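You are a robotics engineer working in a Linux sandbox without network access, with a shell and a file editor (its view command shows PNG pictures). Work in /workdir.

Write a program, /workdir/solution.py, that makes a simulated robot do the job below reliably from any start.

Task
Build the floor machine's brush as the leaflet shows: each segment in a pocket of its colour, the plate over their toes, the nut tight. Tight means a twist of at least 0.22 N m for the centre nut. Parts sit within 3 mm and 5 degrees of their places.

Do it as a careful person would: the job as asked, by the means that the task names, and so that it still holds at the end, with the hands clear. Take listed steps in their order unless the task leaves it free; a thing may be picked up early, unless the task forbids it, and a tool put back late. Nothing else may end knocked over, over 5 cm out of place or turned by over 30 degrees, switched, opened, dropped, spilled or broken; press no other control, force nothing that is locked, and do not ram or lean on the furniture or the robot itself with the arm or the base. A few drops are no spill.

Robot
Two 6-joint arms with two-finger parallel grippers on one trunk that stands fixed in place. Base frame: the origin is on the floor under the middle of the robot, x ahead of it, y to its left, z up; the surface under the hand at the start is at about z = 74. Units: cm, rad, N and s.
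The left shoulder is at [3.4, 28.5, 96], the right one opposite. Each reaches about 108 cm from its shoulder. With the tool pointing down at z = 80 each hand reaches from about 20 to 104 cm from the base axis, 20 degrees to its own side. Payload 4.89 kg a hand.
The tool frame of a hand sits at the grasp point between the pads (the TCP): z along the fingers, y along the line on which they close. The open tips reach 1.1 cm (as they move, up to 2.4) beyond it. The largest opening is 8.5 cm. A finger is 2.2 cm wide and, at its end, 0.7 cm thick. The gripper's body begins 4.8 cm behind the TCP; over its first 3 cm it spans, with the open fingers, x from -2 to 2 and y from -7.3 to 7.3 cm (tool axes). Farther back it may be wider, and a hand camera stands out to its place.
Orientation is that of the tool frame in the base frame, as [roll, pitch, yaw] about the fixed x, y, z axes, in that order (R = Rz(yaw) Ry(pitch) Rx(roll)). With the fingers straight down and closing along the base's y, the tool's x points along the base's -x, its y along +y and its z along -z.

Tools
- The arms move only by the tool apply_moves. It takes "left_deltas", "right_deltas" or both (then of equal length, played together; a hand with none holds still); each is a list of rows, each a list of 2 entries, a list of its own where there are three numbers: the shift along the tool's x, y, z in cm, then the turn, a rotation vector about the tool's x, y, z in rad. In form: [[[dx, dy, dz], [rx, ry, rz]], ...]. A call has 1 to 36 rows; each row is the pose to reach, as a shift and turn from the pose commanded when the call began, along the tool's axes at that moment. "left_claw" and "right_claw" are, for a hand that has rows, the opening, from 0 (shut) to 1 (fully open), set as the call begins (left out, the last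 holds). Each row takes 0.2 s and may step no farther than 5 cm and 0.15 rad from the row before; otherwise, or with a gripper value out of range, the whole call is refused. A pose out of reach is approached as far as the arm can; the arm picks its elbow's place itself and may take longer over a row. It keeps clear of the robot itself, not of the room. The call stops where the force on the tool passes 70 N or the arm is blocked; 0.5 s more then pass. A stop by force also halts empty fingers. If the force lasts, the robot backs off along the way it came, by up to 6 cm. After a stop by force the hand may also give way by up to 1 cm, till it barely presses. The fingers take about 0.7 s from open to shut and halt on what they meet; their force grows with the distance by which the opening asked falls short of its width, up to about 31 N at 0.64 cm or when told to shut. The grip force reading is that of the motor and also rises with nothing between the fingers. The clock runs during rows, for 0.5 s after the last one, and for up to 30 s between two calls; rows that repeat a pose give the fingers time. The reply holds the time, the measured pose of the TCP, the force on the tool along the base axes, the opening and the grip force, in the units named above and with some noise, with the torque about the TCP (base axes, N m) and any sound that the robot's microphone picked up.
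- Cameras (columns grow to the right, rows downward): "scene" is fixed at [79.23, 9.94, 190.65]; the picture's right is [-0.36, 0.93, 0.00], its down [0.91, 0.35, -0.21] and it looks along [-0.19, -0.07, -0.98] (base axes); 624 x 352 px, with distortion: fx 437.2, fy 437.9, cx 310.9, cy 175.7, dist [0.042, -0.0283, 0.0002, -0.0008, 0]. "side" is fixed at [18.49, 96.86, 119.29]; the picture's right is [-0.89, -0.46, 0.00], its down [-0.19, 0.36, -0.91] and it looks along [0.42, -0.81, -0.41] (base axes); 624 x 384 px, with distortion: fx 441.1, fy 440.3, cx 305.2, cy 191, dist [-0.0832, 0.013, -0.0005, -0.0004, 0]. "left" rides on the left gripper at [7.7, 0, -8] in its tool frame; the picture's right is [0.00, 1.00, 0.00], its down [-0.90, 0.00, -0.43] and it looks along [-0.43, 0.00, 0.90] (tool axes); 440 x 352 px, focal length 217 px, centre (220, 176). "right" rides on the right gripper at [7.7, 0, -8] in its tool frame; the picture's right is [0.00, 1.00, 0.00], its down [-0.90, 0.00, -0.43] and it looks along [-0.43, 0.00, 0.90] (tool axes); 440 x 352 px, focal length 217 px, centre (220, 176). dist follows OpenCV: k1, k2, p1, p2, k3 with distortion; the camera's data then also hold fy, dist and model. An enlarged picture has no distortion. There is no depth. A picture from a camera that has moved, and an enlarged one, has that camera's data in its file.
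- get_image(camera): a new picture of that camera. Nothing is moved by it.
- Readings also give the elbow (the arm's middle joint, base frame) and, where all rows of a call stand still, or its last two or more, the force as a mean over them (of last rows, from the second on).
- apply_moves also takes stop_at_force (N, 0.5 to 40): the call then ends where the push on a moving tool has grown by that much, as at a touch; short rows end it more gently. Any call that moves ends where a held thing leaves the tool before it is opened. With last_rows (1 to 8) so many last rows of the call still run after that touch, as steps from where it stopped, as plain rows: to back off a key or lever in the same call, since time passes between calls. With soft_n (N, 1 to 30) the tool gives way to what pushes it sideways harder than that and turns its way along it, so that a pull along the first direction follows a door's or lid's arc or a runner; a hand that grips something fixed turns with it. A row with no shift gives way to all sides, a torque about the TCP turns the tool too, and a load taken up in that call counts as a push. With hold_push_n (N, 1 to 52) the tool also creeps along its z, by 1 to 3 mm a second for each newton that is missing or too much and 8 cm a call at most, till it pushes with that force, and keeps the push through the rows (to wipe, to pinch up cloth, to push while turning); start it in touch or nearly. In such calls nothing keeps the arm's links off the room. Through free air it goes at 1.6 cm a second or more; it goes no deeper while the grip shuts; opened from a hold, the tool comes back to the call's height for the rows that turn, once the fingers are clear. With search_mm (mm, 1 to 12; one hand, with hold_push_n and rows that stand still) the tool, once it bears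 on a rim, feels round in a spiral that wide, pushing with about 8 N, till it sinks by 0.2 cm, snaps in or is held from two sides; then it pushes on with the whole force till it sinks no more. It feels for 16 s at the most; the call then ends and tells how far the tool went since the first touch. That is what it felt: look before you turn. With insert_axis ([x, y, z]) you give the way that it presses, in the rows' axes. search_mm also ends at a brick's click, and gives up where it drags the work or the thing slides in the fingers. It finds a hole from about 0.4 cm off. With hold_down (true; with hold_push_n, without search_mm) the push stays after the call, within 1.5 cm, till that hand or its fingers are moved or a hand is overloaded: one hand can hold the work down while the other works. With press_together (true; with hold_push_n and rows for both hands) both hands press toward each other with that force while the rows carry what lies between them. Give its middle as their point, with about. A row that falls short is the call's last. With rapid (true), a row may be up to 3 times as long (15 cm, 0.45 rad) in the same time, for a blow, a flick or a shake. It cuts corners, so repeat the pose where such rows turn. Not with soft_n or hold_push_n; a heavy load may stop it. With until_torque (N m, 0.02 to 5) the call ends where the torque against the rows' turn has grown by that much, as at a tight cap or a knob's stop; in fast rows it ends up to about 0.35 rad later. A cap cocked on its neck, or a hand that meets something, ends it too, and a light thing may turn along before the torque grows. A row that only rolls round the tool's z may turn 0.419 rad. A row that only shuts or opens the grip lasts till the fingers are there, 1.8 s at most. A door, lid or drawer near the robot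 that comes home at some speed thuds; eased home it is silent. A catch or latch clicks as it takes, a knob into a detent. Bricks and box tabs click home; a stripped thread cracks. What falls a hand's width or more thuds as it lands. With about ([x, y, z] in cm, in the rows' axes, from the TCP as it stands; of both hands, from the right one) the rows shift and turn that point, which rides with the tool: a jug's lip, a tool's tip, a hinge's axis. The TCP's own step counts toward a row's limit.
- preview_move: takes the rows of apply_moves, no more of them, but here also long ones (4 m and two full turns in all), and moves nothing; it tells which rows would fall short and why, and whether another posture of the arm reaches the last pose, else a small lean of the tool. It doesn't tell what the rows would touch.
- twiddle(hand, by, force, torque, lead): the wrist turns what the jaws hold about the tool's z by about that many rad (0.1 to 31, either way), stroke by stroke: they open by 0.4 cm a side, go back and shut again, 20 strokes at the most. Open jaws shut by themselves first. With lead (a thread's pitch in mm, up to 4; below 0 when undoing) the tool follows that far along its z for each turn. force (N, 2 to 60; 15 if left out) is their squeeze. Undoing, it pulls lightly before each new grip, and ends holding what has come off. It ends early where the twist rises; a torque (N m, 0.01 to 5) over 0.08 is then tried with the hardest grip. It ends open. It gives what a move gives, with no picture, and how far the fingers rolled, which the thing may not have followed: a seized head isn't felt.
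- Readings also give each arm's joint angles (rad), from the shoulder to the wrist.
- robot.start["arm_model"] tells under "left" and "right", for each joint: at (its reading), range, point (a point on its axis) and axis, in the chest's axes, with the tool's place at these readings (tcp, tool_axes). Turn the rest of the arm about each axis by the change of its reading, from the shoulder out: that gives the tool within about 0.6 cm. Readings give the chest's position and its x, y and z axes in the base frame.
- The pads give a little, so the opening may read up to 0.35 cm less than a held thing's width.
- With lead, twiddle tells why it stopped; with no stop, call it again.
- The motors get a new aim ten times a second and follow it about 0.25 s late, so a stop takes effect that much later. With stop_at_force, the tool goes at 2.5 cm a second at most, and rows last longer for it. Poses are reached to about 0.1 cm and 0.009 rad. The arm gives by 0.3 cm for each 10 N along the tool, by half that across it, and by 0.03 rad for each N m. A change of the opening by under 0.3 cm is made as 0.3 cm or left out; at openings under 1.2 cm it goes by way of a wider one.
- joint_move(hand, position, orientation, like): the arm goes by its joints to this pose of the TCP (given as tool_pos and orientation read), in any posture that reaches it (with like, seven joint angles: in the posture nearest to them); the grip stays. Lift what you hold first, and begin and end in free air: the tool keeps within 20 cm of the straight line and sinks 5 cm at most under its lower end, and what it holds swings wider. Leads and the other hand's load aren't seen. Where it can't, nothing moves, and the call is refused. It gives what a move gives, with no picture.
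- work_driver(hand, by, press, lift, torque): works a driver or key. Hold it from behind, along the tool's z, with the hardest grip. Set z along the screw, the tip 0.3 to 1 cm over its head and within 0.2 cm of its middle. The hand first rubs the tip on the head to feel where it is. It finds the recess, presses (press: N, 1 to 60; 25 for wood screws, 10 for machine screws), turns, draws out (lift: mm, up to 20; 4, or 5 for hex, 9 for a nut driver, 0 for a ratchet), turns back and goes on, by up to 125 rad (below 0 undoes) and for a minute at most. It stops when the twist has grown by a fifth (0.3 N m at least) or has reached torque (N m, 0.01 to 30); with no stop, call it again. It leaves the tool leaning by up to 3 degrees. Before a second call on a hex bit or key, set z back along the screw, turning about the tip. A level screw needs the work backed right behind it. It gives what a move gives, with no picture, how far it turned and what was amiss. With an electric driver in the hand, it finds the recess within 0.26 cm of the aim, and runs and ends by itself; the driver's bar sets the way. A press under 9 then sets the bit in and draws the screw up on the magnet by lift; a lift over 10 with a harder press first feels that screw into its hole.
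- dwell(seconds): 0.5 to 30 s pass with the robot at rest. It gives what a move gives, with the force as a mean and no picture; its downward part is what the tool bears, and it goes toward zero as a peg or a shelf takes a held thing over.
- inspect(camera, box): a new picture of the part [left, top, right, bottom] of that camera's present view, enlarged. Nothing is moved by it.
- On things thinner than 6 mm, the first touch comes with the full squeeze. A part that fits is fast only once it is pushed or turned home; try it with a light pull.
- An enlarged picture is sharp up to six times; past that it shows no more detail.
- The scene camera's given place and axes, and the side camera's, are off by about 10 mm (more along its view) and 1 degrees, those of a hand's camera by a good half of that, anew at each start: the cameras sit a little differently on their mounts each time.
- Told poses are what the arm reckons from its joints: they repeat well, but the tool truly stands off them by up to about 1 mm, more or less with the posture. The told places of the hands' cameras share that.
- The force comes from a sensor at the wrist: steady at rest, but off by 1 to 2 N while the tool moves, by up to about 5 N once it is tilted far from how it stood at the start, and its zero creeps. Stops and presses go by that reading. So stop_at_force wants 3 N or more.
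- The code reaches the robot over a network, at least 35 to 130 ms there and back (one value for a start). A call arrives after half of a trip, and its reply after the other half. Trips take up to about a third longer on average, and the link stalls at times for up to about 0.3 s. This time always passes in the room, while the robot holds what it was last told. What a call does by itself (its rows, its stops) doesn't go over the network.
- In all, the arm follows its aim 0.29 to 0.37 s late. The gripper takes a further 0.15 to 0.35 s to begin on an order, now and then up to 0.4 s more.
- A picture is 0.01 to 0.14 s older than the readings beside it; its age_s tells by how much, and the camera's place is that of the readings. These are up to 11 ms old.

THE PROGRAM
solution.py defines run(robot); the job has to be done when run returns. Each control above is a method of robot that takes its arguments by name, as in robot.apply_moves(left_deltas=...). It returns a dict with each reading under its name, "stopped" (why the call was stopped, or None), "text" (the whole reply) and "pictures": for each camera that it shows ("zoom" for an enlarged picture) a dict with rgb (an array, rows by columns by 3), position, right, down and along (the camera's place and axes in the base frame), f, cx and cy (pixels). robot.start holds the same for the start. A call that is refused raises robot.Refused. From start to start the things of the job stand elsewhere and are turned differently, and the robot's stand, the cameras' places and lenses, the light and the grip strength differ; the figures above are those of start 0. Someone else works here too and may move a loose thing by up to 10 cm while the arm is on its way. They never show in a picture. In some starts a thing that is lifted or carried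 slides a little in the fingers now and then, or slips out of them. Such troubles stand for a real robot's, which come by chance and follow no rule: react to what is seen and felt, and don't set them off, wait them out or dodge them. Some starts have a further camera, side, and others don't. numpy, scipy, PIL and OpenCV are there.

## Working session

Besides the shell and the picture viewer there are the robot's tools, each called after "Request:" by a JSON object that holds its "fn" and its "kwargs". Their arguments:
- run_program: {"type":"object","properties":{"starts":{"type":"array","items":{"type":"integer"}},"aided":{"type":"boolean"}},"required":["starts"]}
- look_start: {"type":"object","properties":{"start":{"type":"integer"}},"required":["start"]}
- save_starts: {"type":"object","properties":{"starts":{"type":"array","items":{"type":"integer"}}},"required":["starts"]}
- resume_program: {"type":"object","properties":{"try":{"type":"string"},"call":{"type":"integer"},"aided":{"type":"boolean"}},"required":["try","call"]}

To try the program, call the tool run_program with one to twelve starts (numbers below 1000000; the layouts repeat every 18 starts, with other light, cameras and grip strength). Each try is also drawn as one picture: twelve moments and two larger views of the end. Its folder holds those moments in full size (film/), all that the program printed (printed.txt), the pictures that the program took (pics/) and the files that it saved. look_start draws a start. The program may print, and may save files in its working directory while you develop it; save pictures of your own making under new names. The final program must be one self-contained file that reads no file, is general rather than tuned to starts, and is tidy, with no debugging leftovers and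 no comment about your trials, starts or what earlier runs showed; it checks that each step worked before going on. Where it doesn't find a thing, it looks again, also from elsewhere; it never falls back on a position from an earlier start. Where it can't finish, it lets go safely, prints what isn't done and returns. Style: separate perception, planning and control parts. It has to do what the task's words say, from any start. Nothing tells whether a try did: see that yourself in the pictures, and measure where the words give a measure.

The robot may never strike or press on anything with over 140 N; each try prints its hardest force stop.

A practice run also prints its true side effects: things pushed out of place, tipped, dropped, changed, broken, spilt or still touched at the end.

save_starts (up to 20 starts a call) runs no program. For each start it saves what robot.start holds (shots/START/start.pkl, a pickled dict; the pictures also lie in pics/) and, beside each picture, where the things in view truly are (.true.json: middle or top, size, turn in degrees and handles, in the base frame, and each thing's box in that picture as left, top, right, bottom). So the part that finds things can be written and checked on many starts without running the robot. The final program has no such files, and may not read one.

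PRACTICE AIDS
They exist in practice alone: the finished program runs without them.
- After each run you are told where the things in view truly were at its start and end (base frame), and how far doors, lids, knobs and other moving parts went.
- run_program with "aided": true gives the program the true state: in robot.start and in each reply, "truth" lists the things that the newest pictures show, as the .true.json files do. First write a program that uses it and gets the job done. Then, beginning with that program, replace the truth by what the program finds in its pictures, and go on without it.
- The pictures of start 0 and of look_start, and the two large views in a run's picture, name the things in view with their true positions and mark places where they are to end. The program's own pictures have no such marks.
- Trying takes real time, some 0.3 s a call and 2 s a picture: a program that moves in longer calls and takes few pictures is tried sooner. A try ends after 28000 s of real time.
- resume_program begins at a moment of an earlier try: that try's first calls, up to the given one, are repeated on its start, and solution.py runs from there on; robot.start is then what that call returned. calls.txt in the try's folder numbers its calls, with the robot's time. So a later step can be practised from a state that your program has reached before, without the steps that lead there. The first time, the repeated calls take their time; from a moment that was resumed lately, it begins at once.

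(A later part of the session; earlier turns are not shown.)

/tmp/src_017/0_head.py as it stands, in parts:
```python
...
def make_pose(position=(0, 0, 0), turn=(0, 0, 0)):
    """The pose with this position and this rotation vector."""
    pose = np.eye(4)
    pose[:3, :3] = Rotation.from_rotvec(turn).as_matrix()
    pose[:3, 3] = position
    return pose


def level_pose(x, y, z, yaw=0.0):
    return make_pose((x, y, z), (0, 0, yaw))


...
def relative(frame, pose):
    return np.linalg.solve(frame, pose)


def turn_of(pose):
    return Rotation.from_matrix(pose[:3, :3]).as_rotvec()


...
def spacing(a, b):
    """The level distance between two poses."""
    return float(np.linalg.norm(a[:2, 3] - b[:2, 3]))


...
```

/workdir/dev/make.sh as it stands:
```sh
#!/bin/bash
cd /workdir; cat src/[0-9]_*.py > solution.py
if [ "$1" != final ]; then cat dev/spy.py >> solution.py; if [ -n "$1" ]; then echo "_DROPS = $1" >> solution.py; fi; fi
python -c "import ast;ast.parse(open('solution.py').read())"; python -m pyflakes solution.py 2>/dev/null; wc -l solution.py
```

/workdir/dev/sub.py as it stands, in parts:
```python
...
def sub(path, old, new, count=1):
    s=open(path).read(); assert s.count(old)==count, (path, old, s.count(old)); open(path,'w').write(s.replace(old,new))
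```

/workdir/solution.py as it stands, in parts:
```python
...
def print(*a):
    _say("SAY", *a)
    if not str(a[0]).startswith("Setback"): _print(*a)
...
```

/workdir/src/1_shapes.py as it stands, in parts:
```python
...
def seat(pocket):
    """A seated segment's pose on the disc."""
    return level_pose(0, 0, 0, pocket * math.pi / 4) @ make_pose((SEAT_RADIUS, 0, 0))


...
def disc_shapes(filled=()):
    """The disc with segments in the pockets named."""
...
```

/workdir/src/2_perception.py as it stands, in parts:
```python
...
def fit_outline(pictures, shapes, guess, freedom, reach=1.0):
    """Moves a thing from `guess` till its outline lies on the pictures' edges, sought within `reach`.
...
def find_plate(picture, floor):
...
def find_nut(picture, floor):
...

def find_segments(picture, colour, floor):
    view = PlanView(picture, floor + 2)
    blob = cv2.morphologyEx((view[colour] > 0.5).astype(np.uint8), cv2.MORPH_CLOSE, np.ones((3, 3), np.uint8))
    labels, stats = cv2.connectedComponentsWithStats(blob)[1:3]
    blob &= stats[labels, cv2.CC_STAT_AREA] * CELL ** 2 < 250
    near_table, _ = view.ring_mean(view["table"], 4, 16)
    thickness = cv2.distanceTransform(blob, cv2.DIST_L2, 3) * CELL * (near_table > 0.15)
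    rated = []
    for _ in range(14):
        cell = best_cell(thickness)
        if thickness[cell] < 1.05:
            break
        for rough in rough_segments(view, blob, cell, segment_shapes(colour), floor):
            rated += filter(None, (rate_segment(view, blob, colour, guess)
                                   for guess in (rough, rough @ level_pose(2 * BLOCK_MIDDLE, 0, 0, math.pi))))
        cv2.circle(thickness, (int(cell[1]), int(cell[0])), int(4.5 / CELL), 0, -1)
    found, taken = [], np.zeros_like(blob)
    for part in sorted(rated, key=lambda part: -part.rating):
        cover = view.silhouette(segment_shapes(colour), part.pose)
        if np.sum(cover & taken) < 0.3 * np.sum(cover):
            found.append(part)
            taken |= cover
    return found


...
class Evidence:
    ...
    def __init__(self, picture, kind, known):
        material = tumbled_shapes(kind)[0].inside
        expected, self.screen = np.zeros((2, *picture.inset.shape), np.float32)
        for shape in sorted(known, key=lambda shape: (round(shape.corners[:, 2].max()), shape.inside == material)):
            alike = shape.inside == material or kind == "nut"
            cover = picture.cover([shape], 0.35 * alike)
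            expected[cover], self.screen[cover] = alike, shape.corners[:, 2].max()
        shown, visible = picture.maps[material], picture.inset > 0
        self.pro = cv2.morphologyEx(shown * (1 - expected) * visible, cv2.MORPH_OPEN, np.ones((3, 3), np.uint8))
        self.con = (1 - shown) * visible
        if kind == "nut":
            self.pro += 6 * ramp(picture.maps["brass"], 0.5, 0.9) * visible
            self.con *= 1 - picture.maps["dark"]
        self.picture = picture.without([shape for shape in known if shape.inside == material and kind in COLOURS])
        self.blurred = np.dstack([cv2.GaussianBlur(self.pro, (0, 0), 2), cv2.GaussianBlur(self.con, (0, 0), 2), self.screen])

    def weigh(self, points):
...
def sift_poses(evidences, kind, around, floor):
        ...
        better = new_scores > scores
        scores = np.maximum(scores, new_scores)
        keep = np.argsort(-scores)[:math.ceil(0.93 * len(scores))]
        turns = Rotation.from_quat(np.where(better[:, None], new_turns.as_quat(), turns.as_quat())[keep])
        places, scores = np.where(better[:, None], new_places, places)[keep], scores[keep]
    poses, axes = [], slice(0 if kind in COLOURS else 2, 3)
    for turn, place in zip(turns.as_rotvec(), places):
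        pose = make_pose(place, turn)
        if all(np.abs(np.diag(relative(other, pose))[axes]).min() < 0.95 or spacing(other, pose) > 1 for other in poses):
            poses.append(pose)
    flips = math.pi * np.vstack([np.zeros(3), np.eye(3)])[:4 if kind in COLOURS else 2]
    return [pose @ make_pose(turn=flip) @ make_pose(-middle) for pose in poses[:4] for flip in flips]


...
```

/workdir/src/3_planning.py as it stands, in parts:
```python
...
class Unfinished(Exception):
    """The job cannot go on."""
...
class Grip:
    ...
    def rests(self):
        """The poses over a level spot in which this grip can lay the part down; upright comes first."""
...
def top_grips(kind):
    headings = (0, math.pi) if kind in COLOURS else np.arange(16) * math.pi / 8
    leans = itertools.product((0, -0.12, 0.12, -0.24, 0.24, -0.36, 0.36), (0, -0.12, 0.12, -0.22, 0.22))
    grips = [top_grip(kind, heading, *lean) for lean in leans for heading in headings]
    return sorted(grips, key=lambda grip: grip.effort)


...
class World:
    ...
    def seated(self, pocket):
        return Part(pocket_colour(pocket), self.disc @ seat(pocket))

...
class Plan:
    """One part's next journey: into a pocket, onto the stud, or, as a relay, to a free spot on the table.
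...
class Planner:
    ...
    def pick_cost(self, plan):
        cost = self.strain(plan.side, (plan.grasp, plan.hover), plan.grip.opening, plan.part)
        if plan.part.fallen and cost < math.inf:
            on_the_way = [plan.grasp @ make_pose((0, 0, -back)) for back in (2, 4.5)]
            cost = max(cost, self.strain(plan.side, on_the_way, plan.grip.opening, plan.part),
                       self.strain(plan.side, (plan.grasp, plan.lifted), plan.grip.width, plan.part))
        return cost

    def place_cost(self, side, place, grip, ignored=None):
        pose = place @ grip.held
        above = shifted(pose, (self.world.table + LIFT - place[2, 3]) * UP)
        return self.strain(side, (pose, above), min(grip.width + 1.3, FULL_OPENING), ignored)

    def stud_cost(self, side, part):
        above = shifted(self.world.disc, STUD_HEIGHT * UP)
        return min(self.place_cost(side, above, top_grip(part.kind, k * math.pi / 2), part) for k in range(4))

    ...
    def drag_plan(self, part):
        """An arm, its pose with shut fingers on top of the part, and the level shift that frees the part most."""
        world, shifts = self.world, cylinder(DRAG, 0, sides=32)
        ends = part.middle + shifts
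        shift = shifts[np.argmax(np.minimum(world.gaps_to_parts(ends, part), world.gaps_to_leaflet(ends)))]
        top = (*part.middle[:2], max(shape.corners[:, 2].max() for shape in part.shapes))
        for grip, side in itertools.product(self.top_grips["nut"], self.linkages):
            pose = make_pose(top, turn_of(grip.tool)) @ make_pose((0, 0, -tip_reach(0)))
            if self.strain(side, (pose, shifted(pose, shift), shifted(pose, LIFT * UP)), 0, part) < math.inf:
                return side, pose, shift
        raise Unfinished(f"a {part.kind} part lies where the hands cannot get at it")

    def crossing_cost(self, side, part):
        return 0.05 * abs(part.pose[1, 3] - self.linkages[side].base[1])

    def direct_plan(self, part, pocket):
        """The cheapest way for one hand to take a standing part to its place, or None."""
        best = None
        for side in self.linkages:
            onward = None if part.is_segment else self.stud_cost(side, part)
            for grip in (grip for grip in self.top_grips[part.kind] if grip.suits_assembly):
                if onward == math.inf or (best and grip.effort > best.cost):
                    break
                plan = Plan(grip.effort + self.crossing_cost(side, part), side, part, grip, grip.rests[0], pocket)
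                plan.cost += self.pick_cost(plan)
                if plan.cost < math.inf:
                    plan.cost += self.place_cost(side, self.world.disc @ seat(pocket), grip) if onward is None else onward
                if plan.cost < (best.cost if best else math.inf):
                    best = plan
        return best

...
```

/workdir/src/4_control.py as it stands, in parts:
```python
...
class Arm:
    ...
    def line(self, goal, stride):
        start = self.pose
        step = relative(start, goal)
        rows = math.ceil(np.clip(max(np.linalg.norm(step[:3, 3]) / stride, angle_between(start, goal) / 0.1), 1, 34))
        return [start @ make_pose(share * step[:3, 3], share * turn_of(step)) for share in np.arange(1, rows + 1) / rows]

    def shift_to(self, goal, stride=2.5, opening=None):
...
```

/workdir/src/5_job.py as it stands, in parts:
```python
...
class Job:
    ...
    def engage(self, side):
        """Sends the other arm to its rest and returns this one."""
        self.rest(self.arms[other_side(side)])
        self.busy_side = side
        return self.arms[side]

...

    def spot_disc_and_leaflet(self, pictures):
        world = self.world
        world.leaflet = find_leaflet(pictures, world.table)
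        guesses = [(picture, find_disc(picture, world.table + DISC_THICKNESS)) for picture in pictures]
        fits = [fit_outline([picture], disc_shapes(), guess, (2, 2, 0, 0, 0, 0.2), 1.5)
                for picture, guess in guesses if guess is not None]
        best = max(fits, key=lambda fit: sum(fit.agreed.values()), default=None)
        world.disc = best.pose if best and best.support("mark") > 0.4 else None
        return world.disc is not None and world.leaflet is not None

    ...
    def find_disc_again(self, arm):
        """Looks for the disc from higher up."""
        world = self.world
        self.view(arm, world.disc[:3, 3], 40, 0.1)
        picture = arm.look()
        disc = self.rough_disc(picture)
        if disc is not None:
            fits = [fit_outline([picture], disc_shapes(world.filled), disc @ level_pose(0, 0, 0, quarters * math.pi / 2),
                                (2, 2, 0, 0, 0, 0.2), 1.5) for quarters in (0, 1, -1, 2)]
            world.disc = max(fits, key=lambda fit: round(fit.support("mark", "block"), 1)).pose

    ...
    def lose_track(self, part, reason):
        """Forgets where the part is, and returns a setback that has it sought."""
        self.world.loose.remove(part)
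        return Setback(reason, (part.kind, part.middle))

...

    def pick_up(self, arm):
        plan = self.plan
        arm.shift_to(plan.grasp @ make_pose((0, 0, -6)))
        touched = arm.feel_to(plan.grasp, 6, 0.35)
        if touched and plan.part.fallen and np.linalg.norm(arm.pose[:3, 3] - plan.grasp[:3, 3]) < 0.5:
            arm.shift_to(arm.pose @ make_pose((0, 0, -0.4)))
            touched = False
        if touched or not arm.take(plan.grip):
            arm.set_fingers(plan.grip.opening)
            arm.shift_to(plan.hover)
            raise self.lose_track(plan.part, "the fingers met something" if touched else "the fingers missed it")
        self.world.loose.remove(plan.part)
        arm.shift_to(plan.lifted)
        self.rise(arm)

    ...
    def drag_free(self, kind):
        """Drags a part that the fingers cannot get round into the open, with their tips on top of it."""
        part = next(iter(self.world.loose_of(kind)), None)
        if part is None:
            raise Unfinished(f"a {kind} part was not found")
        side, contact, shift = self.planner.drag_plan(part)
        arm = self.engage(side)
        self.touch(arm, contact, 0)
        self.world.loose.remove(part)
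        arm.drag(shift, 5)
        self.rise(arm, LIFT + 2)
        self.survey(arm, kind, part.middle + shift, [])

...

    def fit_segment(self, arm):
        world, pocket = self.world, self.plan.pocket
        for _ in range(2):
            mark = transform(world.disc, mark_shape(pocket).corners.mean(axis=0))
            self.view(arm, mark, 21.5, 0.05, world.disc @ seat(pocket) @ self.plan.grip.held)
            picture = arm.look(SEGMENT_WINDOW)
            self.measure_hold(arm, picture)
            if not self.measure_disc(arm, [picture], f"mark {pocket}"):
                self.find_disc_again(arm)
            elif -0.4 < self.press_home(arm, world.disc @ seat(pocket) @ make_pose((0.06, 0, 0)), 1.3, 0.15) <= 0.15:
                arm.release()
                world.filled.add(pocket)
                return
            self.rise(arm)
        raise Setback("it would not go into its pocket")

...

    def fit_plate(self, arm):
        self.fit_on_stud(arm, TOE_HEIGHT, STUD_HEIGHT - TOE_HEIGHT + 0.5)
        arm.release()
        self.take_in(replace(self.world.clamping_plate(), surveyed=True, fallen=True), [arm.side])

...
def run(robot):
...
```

```bash
cd /workdir && sed -n 286,312p src/2_perception.py; dev/make.sh final; awk 'length>120{print FILENAME": "FNR": "length}' src/*.py; python -m pyflakes --version; python - <<'E'
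import ast,re,collections
src=open('solution.py').read()
t=ast.parse(src)
names=collections.Counter(re.findall(r'[A-Za-z_][A-Za-z_0-9]*',src))
defs=set()
for n in ast.walk(t):
    if isinstance(n,(ast.FunctionDef,ast.ClassDef)): defs.add(n.name)
    if isinstance(n,ast.Name) and isinstance(n.ctx,ast.Store): defs.add(n.id)
    if isinstance(n,ast.Attribute) and isinstance(n.ctx,ast.Store): defs.add(n.attr)
    if isinstance(n,ast.arg): defs.add(n.arg)
    if isinstance(n,ast.alias): defs.add((n.asname or n.name))
print('once:',sorted(d for d in defs if names[d]<2))
for f in ast.walk(t):
    if isinstance(f,ast.FunctionDef):
        st={n.id for n in ast.walk(f) if isinstance(n,ast.Name) and isinstance(n.ctx,ast.Store)}|{a.arg for a in f.args.args}
        ld={n.id for n in ast.walk(f) if isinstance(n,ast.Name) and isinstance(n.ctx,ast.Load)}
        u=st-ld-{'_','self'}
        if u: print(f.name,u)
print('no doc:',[f.name for f in ast.walk(t) if isinstance(f,(ast.FunctionDef,ast.ClassDef)) and not ast.get_docstring(f) and f.end_lineno-f.lineno>7])
E
```

```text
            edges = np.maximum(edges, picture.sample(1 - picture.maps["table"] - picture.maps["dark"], inner)
                               * picture.sample(picture.maps["table"], outer))
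        scores = edges.mean(axis=1)
        if scores.max() > best_score:
            best, best_score = level_pose(*places[scores.argmax()], yaw), scores.max()
    return None if best is None else fit_outline(pictures, [LEAFLET_BOARD], best, (2, 2, 0, 0, 0, 0.1), 2.0).pose


def find_plate(picture, floor):
    view = PlanView(picture, floor + 0.3)
    within, share = view.ring_mean(view["grey"], 0, PLATE_RADIUS - 0.4)
    beside, _ = view.ring_mean(view["table"], PLATE_RADIUS + 0.3, PLATE_RADIUS + 1.3)
    scores = (beside - 3 * (1 - within)) * (share > 0.9)
    cell = best_cell(scores)
    if scores[cell] < 0.3:
        return []
    fit = fit_outline([picture], [PLATE_RIM], level_pose(*view.points[cell][:2], floor), (2, 2, 0, 0, 0, 0))
    return [Part("plate", fit.pose, fit.support("rim") + scores[cell])] if fit.support("rim") > 0.5 else []


def find_nut(picture, floor):
    view = PlanView(picture, floor + NUT_HEIGHT)
    brass, _ = view.ring_mean(view["brass"], 0, BRASS_RADIUS + 0.1)
    body, share = view.ring_mean(view["grey"] * (1 - view["brass"]), 0.9, 1.5)
    dark, _ = view.ring_mean(view["dark"], 0.9, 1.5)
    beside, _ = view.ring_mean(view["table"] + view["red"] + view["blue"], 3.0, 4.0)
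    scores = brass * body * (0.3 + dark) * ramp(beside, 0.3, 0.7) * (share > 0.9)
1964 solution.py
src/2_perception.py: 415: 125
src/2_perception.py: 493: 121
src/3_planning.py: 433: 122
src/4_control.py: 81: 121
src/5_job.py: 202: 121
once: ['__getitem__']
no doc: ['find_plate', 'find_nut', 'find_segments', 'run', '__init__', '__init__', 'score', '__init__', 'spot_disc_and_leaflet', 'pick_up', 'fit_segment']
python3.13: No module named pyflakes
```

```bash
cd /workdir && cat dev/spy.py dev/sub.py dev/tr.sh
```

```text
# ---------------------------------------------------------------- development tracer
import pickle as _pickle, time as _time, traceback as _traceback
np.set_printoptions(precision=2, suppress=True, linewidth=200)
_LOG, _TRACE, _STATE = [], [], {"n": 0, "t": 0, "truth": None, "pic": 0, "job": None, "picks": 0, "carry": 0}
_DROPS = None
def _show(T): return np.r_[T[:3, 3], turn_of(T)]
def _say(*a):
    _TRACE.append(f"[{_STATE['n']} {_STATE['t']:.0f}s] " + " ".join(str(x) for x in a))
def _near(word, pose):
    ts = [t for t in _STATE["truth"] or () if word in t["name"]]
    t = min(ts, key=lambda t: np.hypot(*(pose[:2, 3] - t["centre"][:2])), default=None)
    return t and (t["centre"], t["yaw"], t["tilt"])
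def _word(kind): return "segment" if kind in COLOURS else kind
def _pp(T): return f"({T[0,3]:.2f},{T[1,3]:.2f},{T[2,3]:.2f},{math.degrees(yaw_of(T)):.1f})"
def _pc(p):
    c = transform(p.pose, [0, 0, 2.55 if p.is_segment else 0.8])
    return f"({c[0]:.2f},{c[1]:.2f},{c[2]:.2f},y{math.degrees(yaw_of(p.pose)):.0f},t{math.degrees(math.acos(min(1, p.pose[2, 2]))):.0f})"
class _Spy:
    def __init__(self, robot):
        self._r = robot; self.start = robot.start; self.Refused = robot.Refused
        self._rng = np.random.default_rng(int(robot.start["pictures"]["left"]["rgb"].sum()) % 100000 + (_DROPS or {}).get("seed", 0))
        self._left = dict((_DROPS or {}).get("count", {}))
    def apply_moves(self, **k):
        job = _STATE["job"]; side = "left" if "left_deltas" in k else "right"; arm = job and job.arms[side]
        rows = k[side + "_deltas"]
        _over = [i for i, row in enumerate(rows[:-2]) if i and 4 < spacing(arm.pose @ make_pose(*row), job.world.disc) < 17] if _DROPS and arm and arm.load is not None else []
        if _DROPS and arm and arm.load is not None and set(k) <= {side + "_deltas", "stop_at_force"} and not job.plan.relay and self._left.get(arm.load.kind, 0) > 0 \
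                and len(job.world.filled) >= _DROPS.get("filled", 0) and len(rows) > 4 and self._rng.random() < _DROPS["over" if _over else "chance"]:
            self._left[arm.load.kind] -= 1
            cut = int(self._rng.integers(1, len(rows) - 2))
            if _over: cut = int(self._rng.choice(_over))
            lead = max(cut - 2, 0); first = np.eye(4)
            _say("DEVDROP", arm.load.kind, cut, len(rows))
            if lead:
                self._call("apply_moves", **{**k, side + "_deltas": rows[:lead]}); first = make_pose(*rows[lead - 1])
            rest = [relative(first, make_pose(*row)) for row in rows[lead:lead + (5 if len(k) == 1 else 1)]]
            self._call("apply_moves", **{side + "_deltas": [[r[:3, 3].tolist(), turn_of(r).tolist()] for r in rest], side + "_claw": 0.75})
            self._call("apply_moves", **{side + "_deltas": [STILL] * 2 + [[(make_pose(turn=turn_of(arm.pose))[:3, :3].T @ (4 * UP)).tolist(), [0, 0, 0]]] * 3})
            return self._call("apply_moves", **{side + "_deltas": [STILL] * 5, side + "_claw": 0.0})
        return self._call("apply_moves", **k)
    def __getattr__(self, name):
        return lambda **k: self._call(name, **k)
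    def _call(self, name, **k):
        rep = getattr(self._r, name)(**k)
        _STATE["n"] += 1; _STATE["t"] = rep.get("time", _STATE["t"])
        if rep.get("pictures"): _STATE["truth"] = rep.get("truth")
        _LOG.append((name, k, {a: b for a, b in rep.items() if a != "pictures"},
                     {c: {a: (b if a != "rgb" else cv2.imencode(".png", b)[1]) for a, b in p.items()} for c, p in (rep.get("pictures") or {}).items()}))
        side = k.get("hand") or ("left" if "left_deltas" in k else "right")
        if name in ("apply_moves", "twiddle") and (rep["stopped"] or len(k) > 2):
            _say("  ", name, {a: b for a, b in k.items() if "deltas" not in a and a not in ("insert_axis", "hand", "lead")}, rep[side + "_tool_pos"], "w", rep[side + "_width"], (rep["stopped"] or "").replace("the force on the tool changed by as much as was asked; the commanded pose now lies on the row's line, as far along as the tool got", "force")[:110], rep.get("fingers rolled", ""))
        extra = [l for l in rep["text"].split("\n") if "sound" in l.lower() or "heard" in l.lower()]
        if extra: _say("   SOUND", extra)
        return rep
def _wrap(owner, name, after=None, before=None):
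    inner = getattr(owner, name) if not isinstance(owner, dict) else owner[name]
    def outer(*a, **k):
        if before: before(*a, **k)
        result = inner(*a, **k)
        if after: after(result, *a, **k)
        return result
    owner.__setitem__(name, outer) if isinstance(owner, dict) else setattr(owner, name, outer)
_SNAP = {}
def _snap(job, *a, **k): _SNAP[_STATE["n"]] = _pickle.dumps({key: [vars(p).copy() for p in v] if key == "loose" else v for key, v in vars(job.world).items()})
def _lean(T): return round(math.degrees(lean_of(T)))
_wrap(globals(), "calibrate_camera", lambda r, *a: _say("calib", np.round(_show(r[0]), 3).tolist(), _pp(r[1]), round(r[2], 2), _near("disc", r[1])))
_wrap(globals(), "fit_held", lambda r, pic, kind, guess, *a: _say("held", (100 * _show(relative(guess, r.pose)))[:2].round().astype(int), round(r.support("block", "toe", "hole", "ring"), 2), _pp(r.pose), _near(_word(kind), r.pose)))
_wrap(Job, "get_bearings", lambda r, job: _say("world", _pp(job.world.leaflet), [(p.kind, _pp(p.pose)) for p in job.world.loose]))
_wrap(globals(), "find_parts", lambda r, *a: _say("seen", [(p.kind, _pp(p.pose), round(float(p.rating), 2), _near(_word(p.kind), p.pose)) for p in r]) if r and _STATE.get("on") else None)
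_wrap(Job, "get_bearings", lambda r, job: _STATE.update(on=True))
_wrap(Job, "scan", before=lambda job, kind, place, doubtful=False: _say("SCAN", kind, np.round(place[:2]), doubtful))
_wrap(Job, "survey", before=lambda job, arm, kind, spot, pics: _say("SURVEY", kind, np.round(spot, 1)))
_wrap(Job, "evidence", before=_snap)
_wrap(Job, "advance", before=_snap)
_wrap(Planner, "next_plan", before=_snap)
_wrap(globals(), "locate_part", lambda r, *a: _say("LOCATED", r and (r.kind, _pc(r), round(float(r.rating), 2), _near(_word(r.kind), r.pose))))
_wrap(Evidence, "rate", lambda r, *a: _STATE.setdefault("inplace", []).append(round(float(r), 2)))
_wrap(Evidence, "area_over", lambda r, *a: _STATE.setdefault("inplace", []).append(f"A{r:.1f}"))
_wrap(Job, "check_segments", lambda r, job: _say("checked", _STATE.pop("inplace", None)), before=lambda job: _STATE.pop("inplace", None))
_wrap(Job, "measure_disc", lambda r, job, *a: _say("disc", r, _pp(job.world.disc), _near("disc", job.world.disc)))
_wrap(Job, "sight_part", before=lambda job, arm: _say("PICK", job.plan.part.kind, _pc(job.plan.part), job.plan.side, "pocket", job.plan.pocket, "relay" * job.plan.relay, "w", job.plan.grip.width, "lean", _lean(job.plan.grasp), _lean(job.plan.rest @ job.plan.grip.held), "up" if job.plan.rest[2, 2] > 0.5 else "side", round(job.plan.cost, 1)))
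_wrap(Arm, "take", lambda r, arm, grip: _say("took", r, arm.width) if not (r and grip.suits_assembly) else None)
_wrap(Planner, "free_spot", lambda r, *a: _say("spot", r is not None and _pp(r)))
_wrap(Job, "press_home", lambda r, job, arm, place, *a: _say("home", round(r, 2), np.round(relative(place, arm.pose @ arm.load.pose)[:3, 3], 2)))
_wrap(Job, "feel_top", lambda r, job, kind, *a: _say("FELT", kind, round(r, 2)))
_wrap(Arm, "feel_for_hole", before=lambda *a: _say("SPIRAL"))
_print = print
def print(*a):
    _say("SAY", *a)
    if not str(a[0]).startswith("Setback"): _print(*a)
_run = run
def run(robot):
    t0 = _time.time()
    _wrap(Job, "build", before=lambda job: _STATE.update(job=job))
    try:
        _run(_Spy(robot))
    except Exception:
        print(_traceback.format_exc()[-900:])
    open("trace.txt", "w").write("\n".join(_TRACE) + "\n")
    _pickle.dump({"log": _LOG, "snap": _SNAP, "arms": {s: (a.mount, a.tint) for s, a in _STATE["job"].arms.items()} if _STATE["job"] else None}, open("log.pkl", "wb"))
    print(f"calls {_STATE['n']} robot {_STATE['t']:.0f}s real {_time.time() - t0:.0f}s")
P,L,C,J,S,H='/workdir/src/2_perception.py','/workdir/src/3_planning.py','/workdir/src/4_control.py','/workdir/src/5_job.py','/workdir/src/1_shapes.py','/workdir/src/0_head.py'
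def sub(path, old, new, count=1):
    s=open(path).read(); assert s.count(old)==count, (path, old, s.count(old)); open(path,'w').write(s.replace(old,new))
#!/bin/bash
# tr.sh RUN [from-pattern] [grep-pattern] [lines]
grep -v _claw /workdir/runs/$1/trace.txt | sed -E 's/ [0-9]+s\]/]/; s/SAY Setback with a (\w+) part/!\1/; s/ pocket / p/' | awk "/${2:-.}/{f=1} f" | grep -E "${3:-DEVDROP|LOCATED|SAY|!|FELT|took|SPIRAL|relay}" | cut -c1-${W:-125} | head -${4:-60}
```

```bash
cd /workdir && cp -r src src_v2 && python - <<'E'
exec(open('dev/sub.py').read())
sub(P,'''        self.blurred = np.dstack([cv2.GaussianBlur(self.pro, (0, 0), 2), cv2.GaussianBlur(self.con, (0, 0), 2), self.screen])
''','''        self.blurred = np.dstack([*(cv2.GaussianBlur(layer, (0, 0), 2) for layer in (self.pro, self.con)), self.screen])
''')
sub(P,'''        if all(np.abs(np.diag(relative(other, pose))[axes]).min() < 0.95 or spacing(other, pose) > 1 for other in poses):
            poses.append(pose)
''','''        near = [other for other in poses if spacing(other, pose) <= 1]
        if all(np.abs(np.diag(relative(other, pose))[axes]).min() < 0.95 for other in near):
            poses.append(pose)
''')
sub(L,'''                if plan.cost < math.inf:
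                    plan.cost += self.place_cost(side, self.world.disc @ seat(pocket), grip) if onward is None else onward
''','''                if plan.cost < math.inf:
                    plan.cost += self.place_cost(side, self.world.seated(pocket).pose, grip) if onward is None else onward
''')
sub(L,'''            onward = None if part.is_segment else self.stud_cost(side, part)
            for grip in (grip for grip in self.top_grips[part.kind] if grip.suits_assembly):
                if onward == math.inf or (best and grip.effort > best.cost):
                    break
                plan = Plan(grip.effort + self.crossing_cost(side, part), side, part, grip, grip.rests[0], pocket)
                plan.cost += self.pick_cost(plan)
                if plan.cost < math.inf:
                    plan.cost += self.place_cost(side, self.world.seated(pocket).pose, grip) if onward is None else onward
''','''            fixed = self.crossing_cost(side, part) + (0.0 if part.is_segment else self.stud_cost(side, part))
            for grip in (grip for grip in self.top_grips[part.kind] if grip.suits_assembly):
                if fixed == math.inf or (best and grip.effort > best.cost):
                    break
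                plan = Plan(fixed + grip.effort, side, part, grip, grip.rests[0], pocket)
                plan.cost += self.pick_cost(plan)
                if part.is_segment and plan.cost < math.inf:
                    plan.cost += self.place_cost(side, self.world.seated(pocket).pose, grip)
''')
sub(C,'''        return [start @ make_pose(share * step[:3, 3], share * turn_of(step)) for share in np.arange(1, rows + 1) / rows]
''','''        shares = np.arange(1, rows + 1) / rows
        return [start @ make_pose(share * step[:3, 3], share * turn_of(step)) for share in shares]
''')
sub(J,'''            fits = [fit_outline([picture], disc_shapes(world.filled), disc @ level_pose(0, 0, 0, quarters * math.pi / 2),
                                (2, 2, 0, 0, 0, 0.2), 1.5) for quarters in (0, 1, -1, 2)]
''','''            guesses = [disc @ level_pose(0, 0, 0, quarters * math.pi / 2) for quarters in (0, 1, -1, 2)]
            fits = [fit_outline([picture], disc_shapes(world.filled), guess, (2, 2, 0, 0, 0, 0.2), 1.5)
                    for guess in guesses]
''')
# docstrings
sub(P,'''def find_plate(picture, floor):
''','''def find_plate(picture, floor):
    """The plate, if it shows: a grey round patch of its size with table all round it."""
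''')
sub(P,'''def find_nut(picture, floor):
''','''def find_nut(picture, floor):
    """The nut, if it shows: a brass ring in a small dark body."""
''')
sub(P,'''def find_segments(picture, colour, floor):
''','''def find_segments(picture, colour, floor):
    """The upright segments of this colour, fitted to the thickest places of its patches."""
''')
sub(J,'''    def spot_disc_and_leaflet(self, pictures):
''','''    def spot_disc_and_leaflet(self, pictures):
        """Notes roughly where both stand; returns whether both show in the pictures."""
''')
sub(J,'''    def pick_up(self, arm):
''','''    def pick_up(self, arm):
        """Feels its way round the part, makes sure of it by the fingers' opening, and lifts it."""
''')
sub(J,'''    def fit_segment(self, arm):
''','''    def fit_segment(self, arm):
        """Measures the held segment and its pocket in one picture, and seats it there."""
''')
sub(J,'''    def fit_plate(self, arm):
''','''    def fit_plate(self, arm):
        """Lays the plate over the stud and feels whether it lies on the toes."""
''')
sub(J,'''def run(robot):
''','''def run(robot):
    """Builds the brush, draws the hands clear and tells what, if anything, is not done."""
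''')
sub(L,'''        """An arm, its pose with shut fingers on top of the part, and the level shift that frees the part most."""
''','''        """An arm, its pose with shut fingers on the part's top, and the level shift that frees it most. Or None."""
''')
sub(L,'''        raise Unfinished(f"a {part.kind} part lies where the hands cannot get at it")
''','''        return None
''')
sub(J,'''        side, contact, shift = self.planner.drag_plan(part)
        arm = self.engage(side)
''','''        plan = self.planner.drag_plan(part)
        if plan is None:
            raise self.lose_track(part, "it seems to lie where the hands cannot get at it")
        side, contact, shift = plan
        arm = self.engage(side)
''')
E
dev/make.sh final; awk 'length>120{print FILENAME": "FNR": "length}' src/*.py
```

```text
1978 solution.py
```

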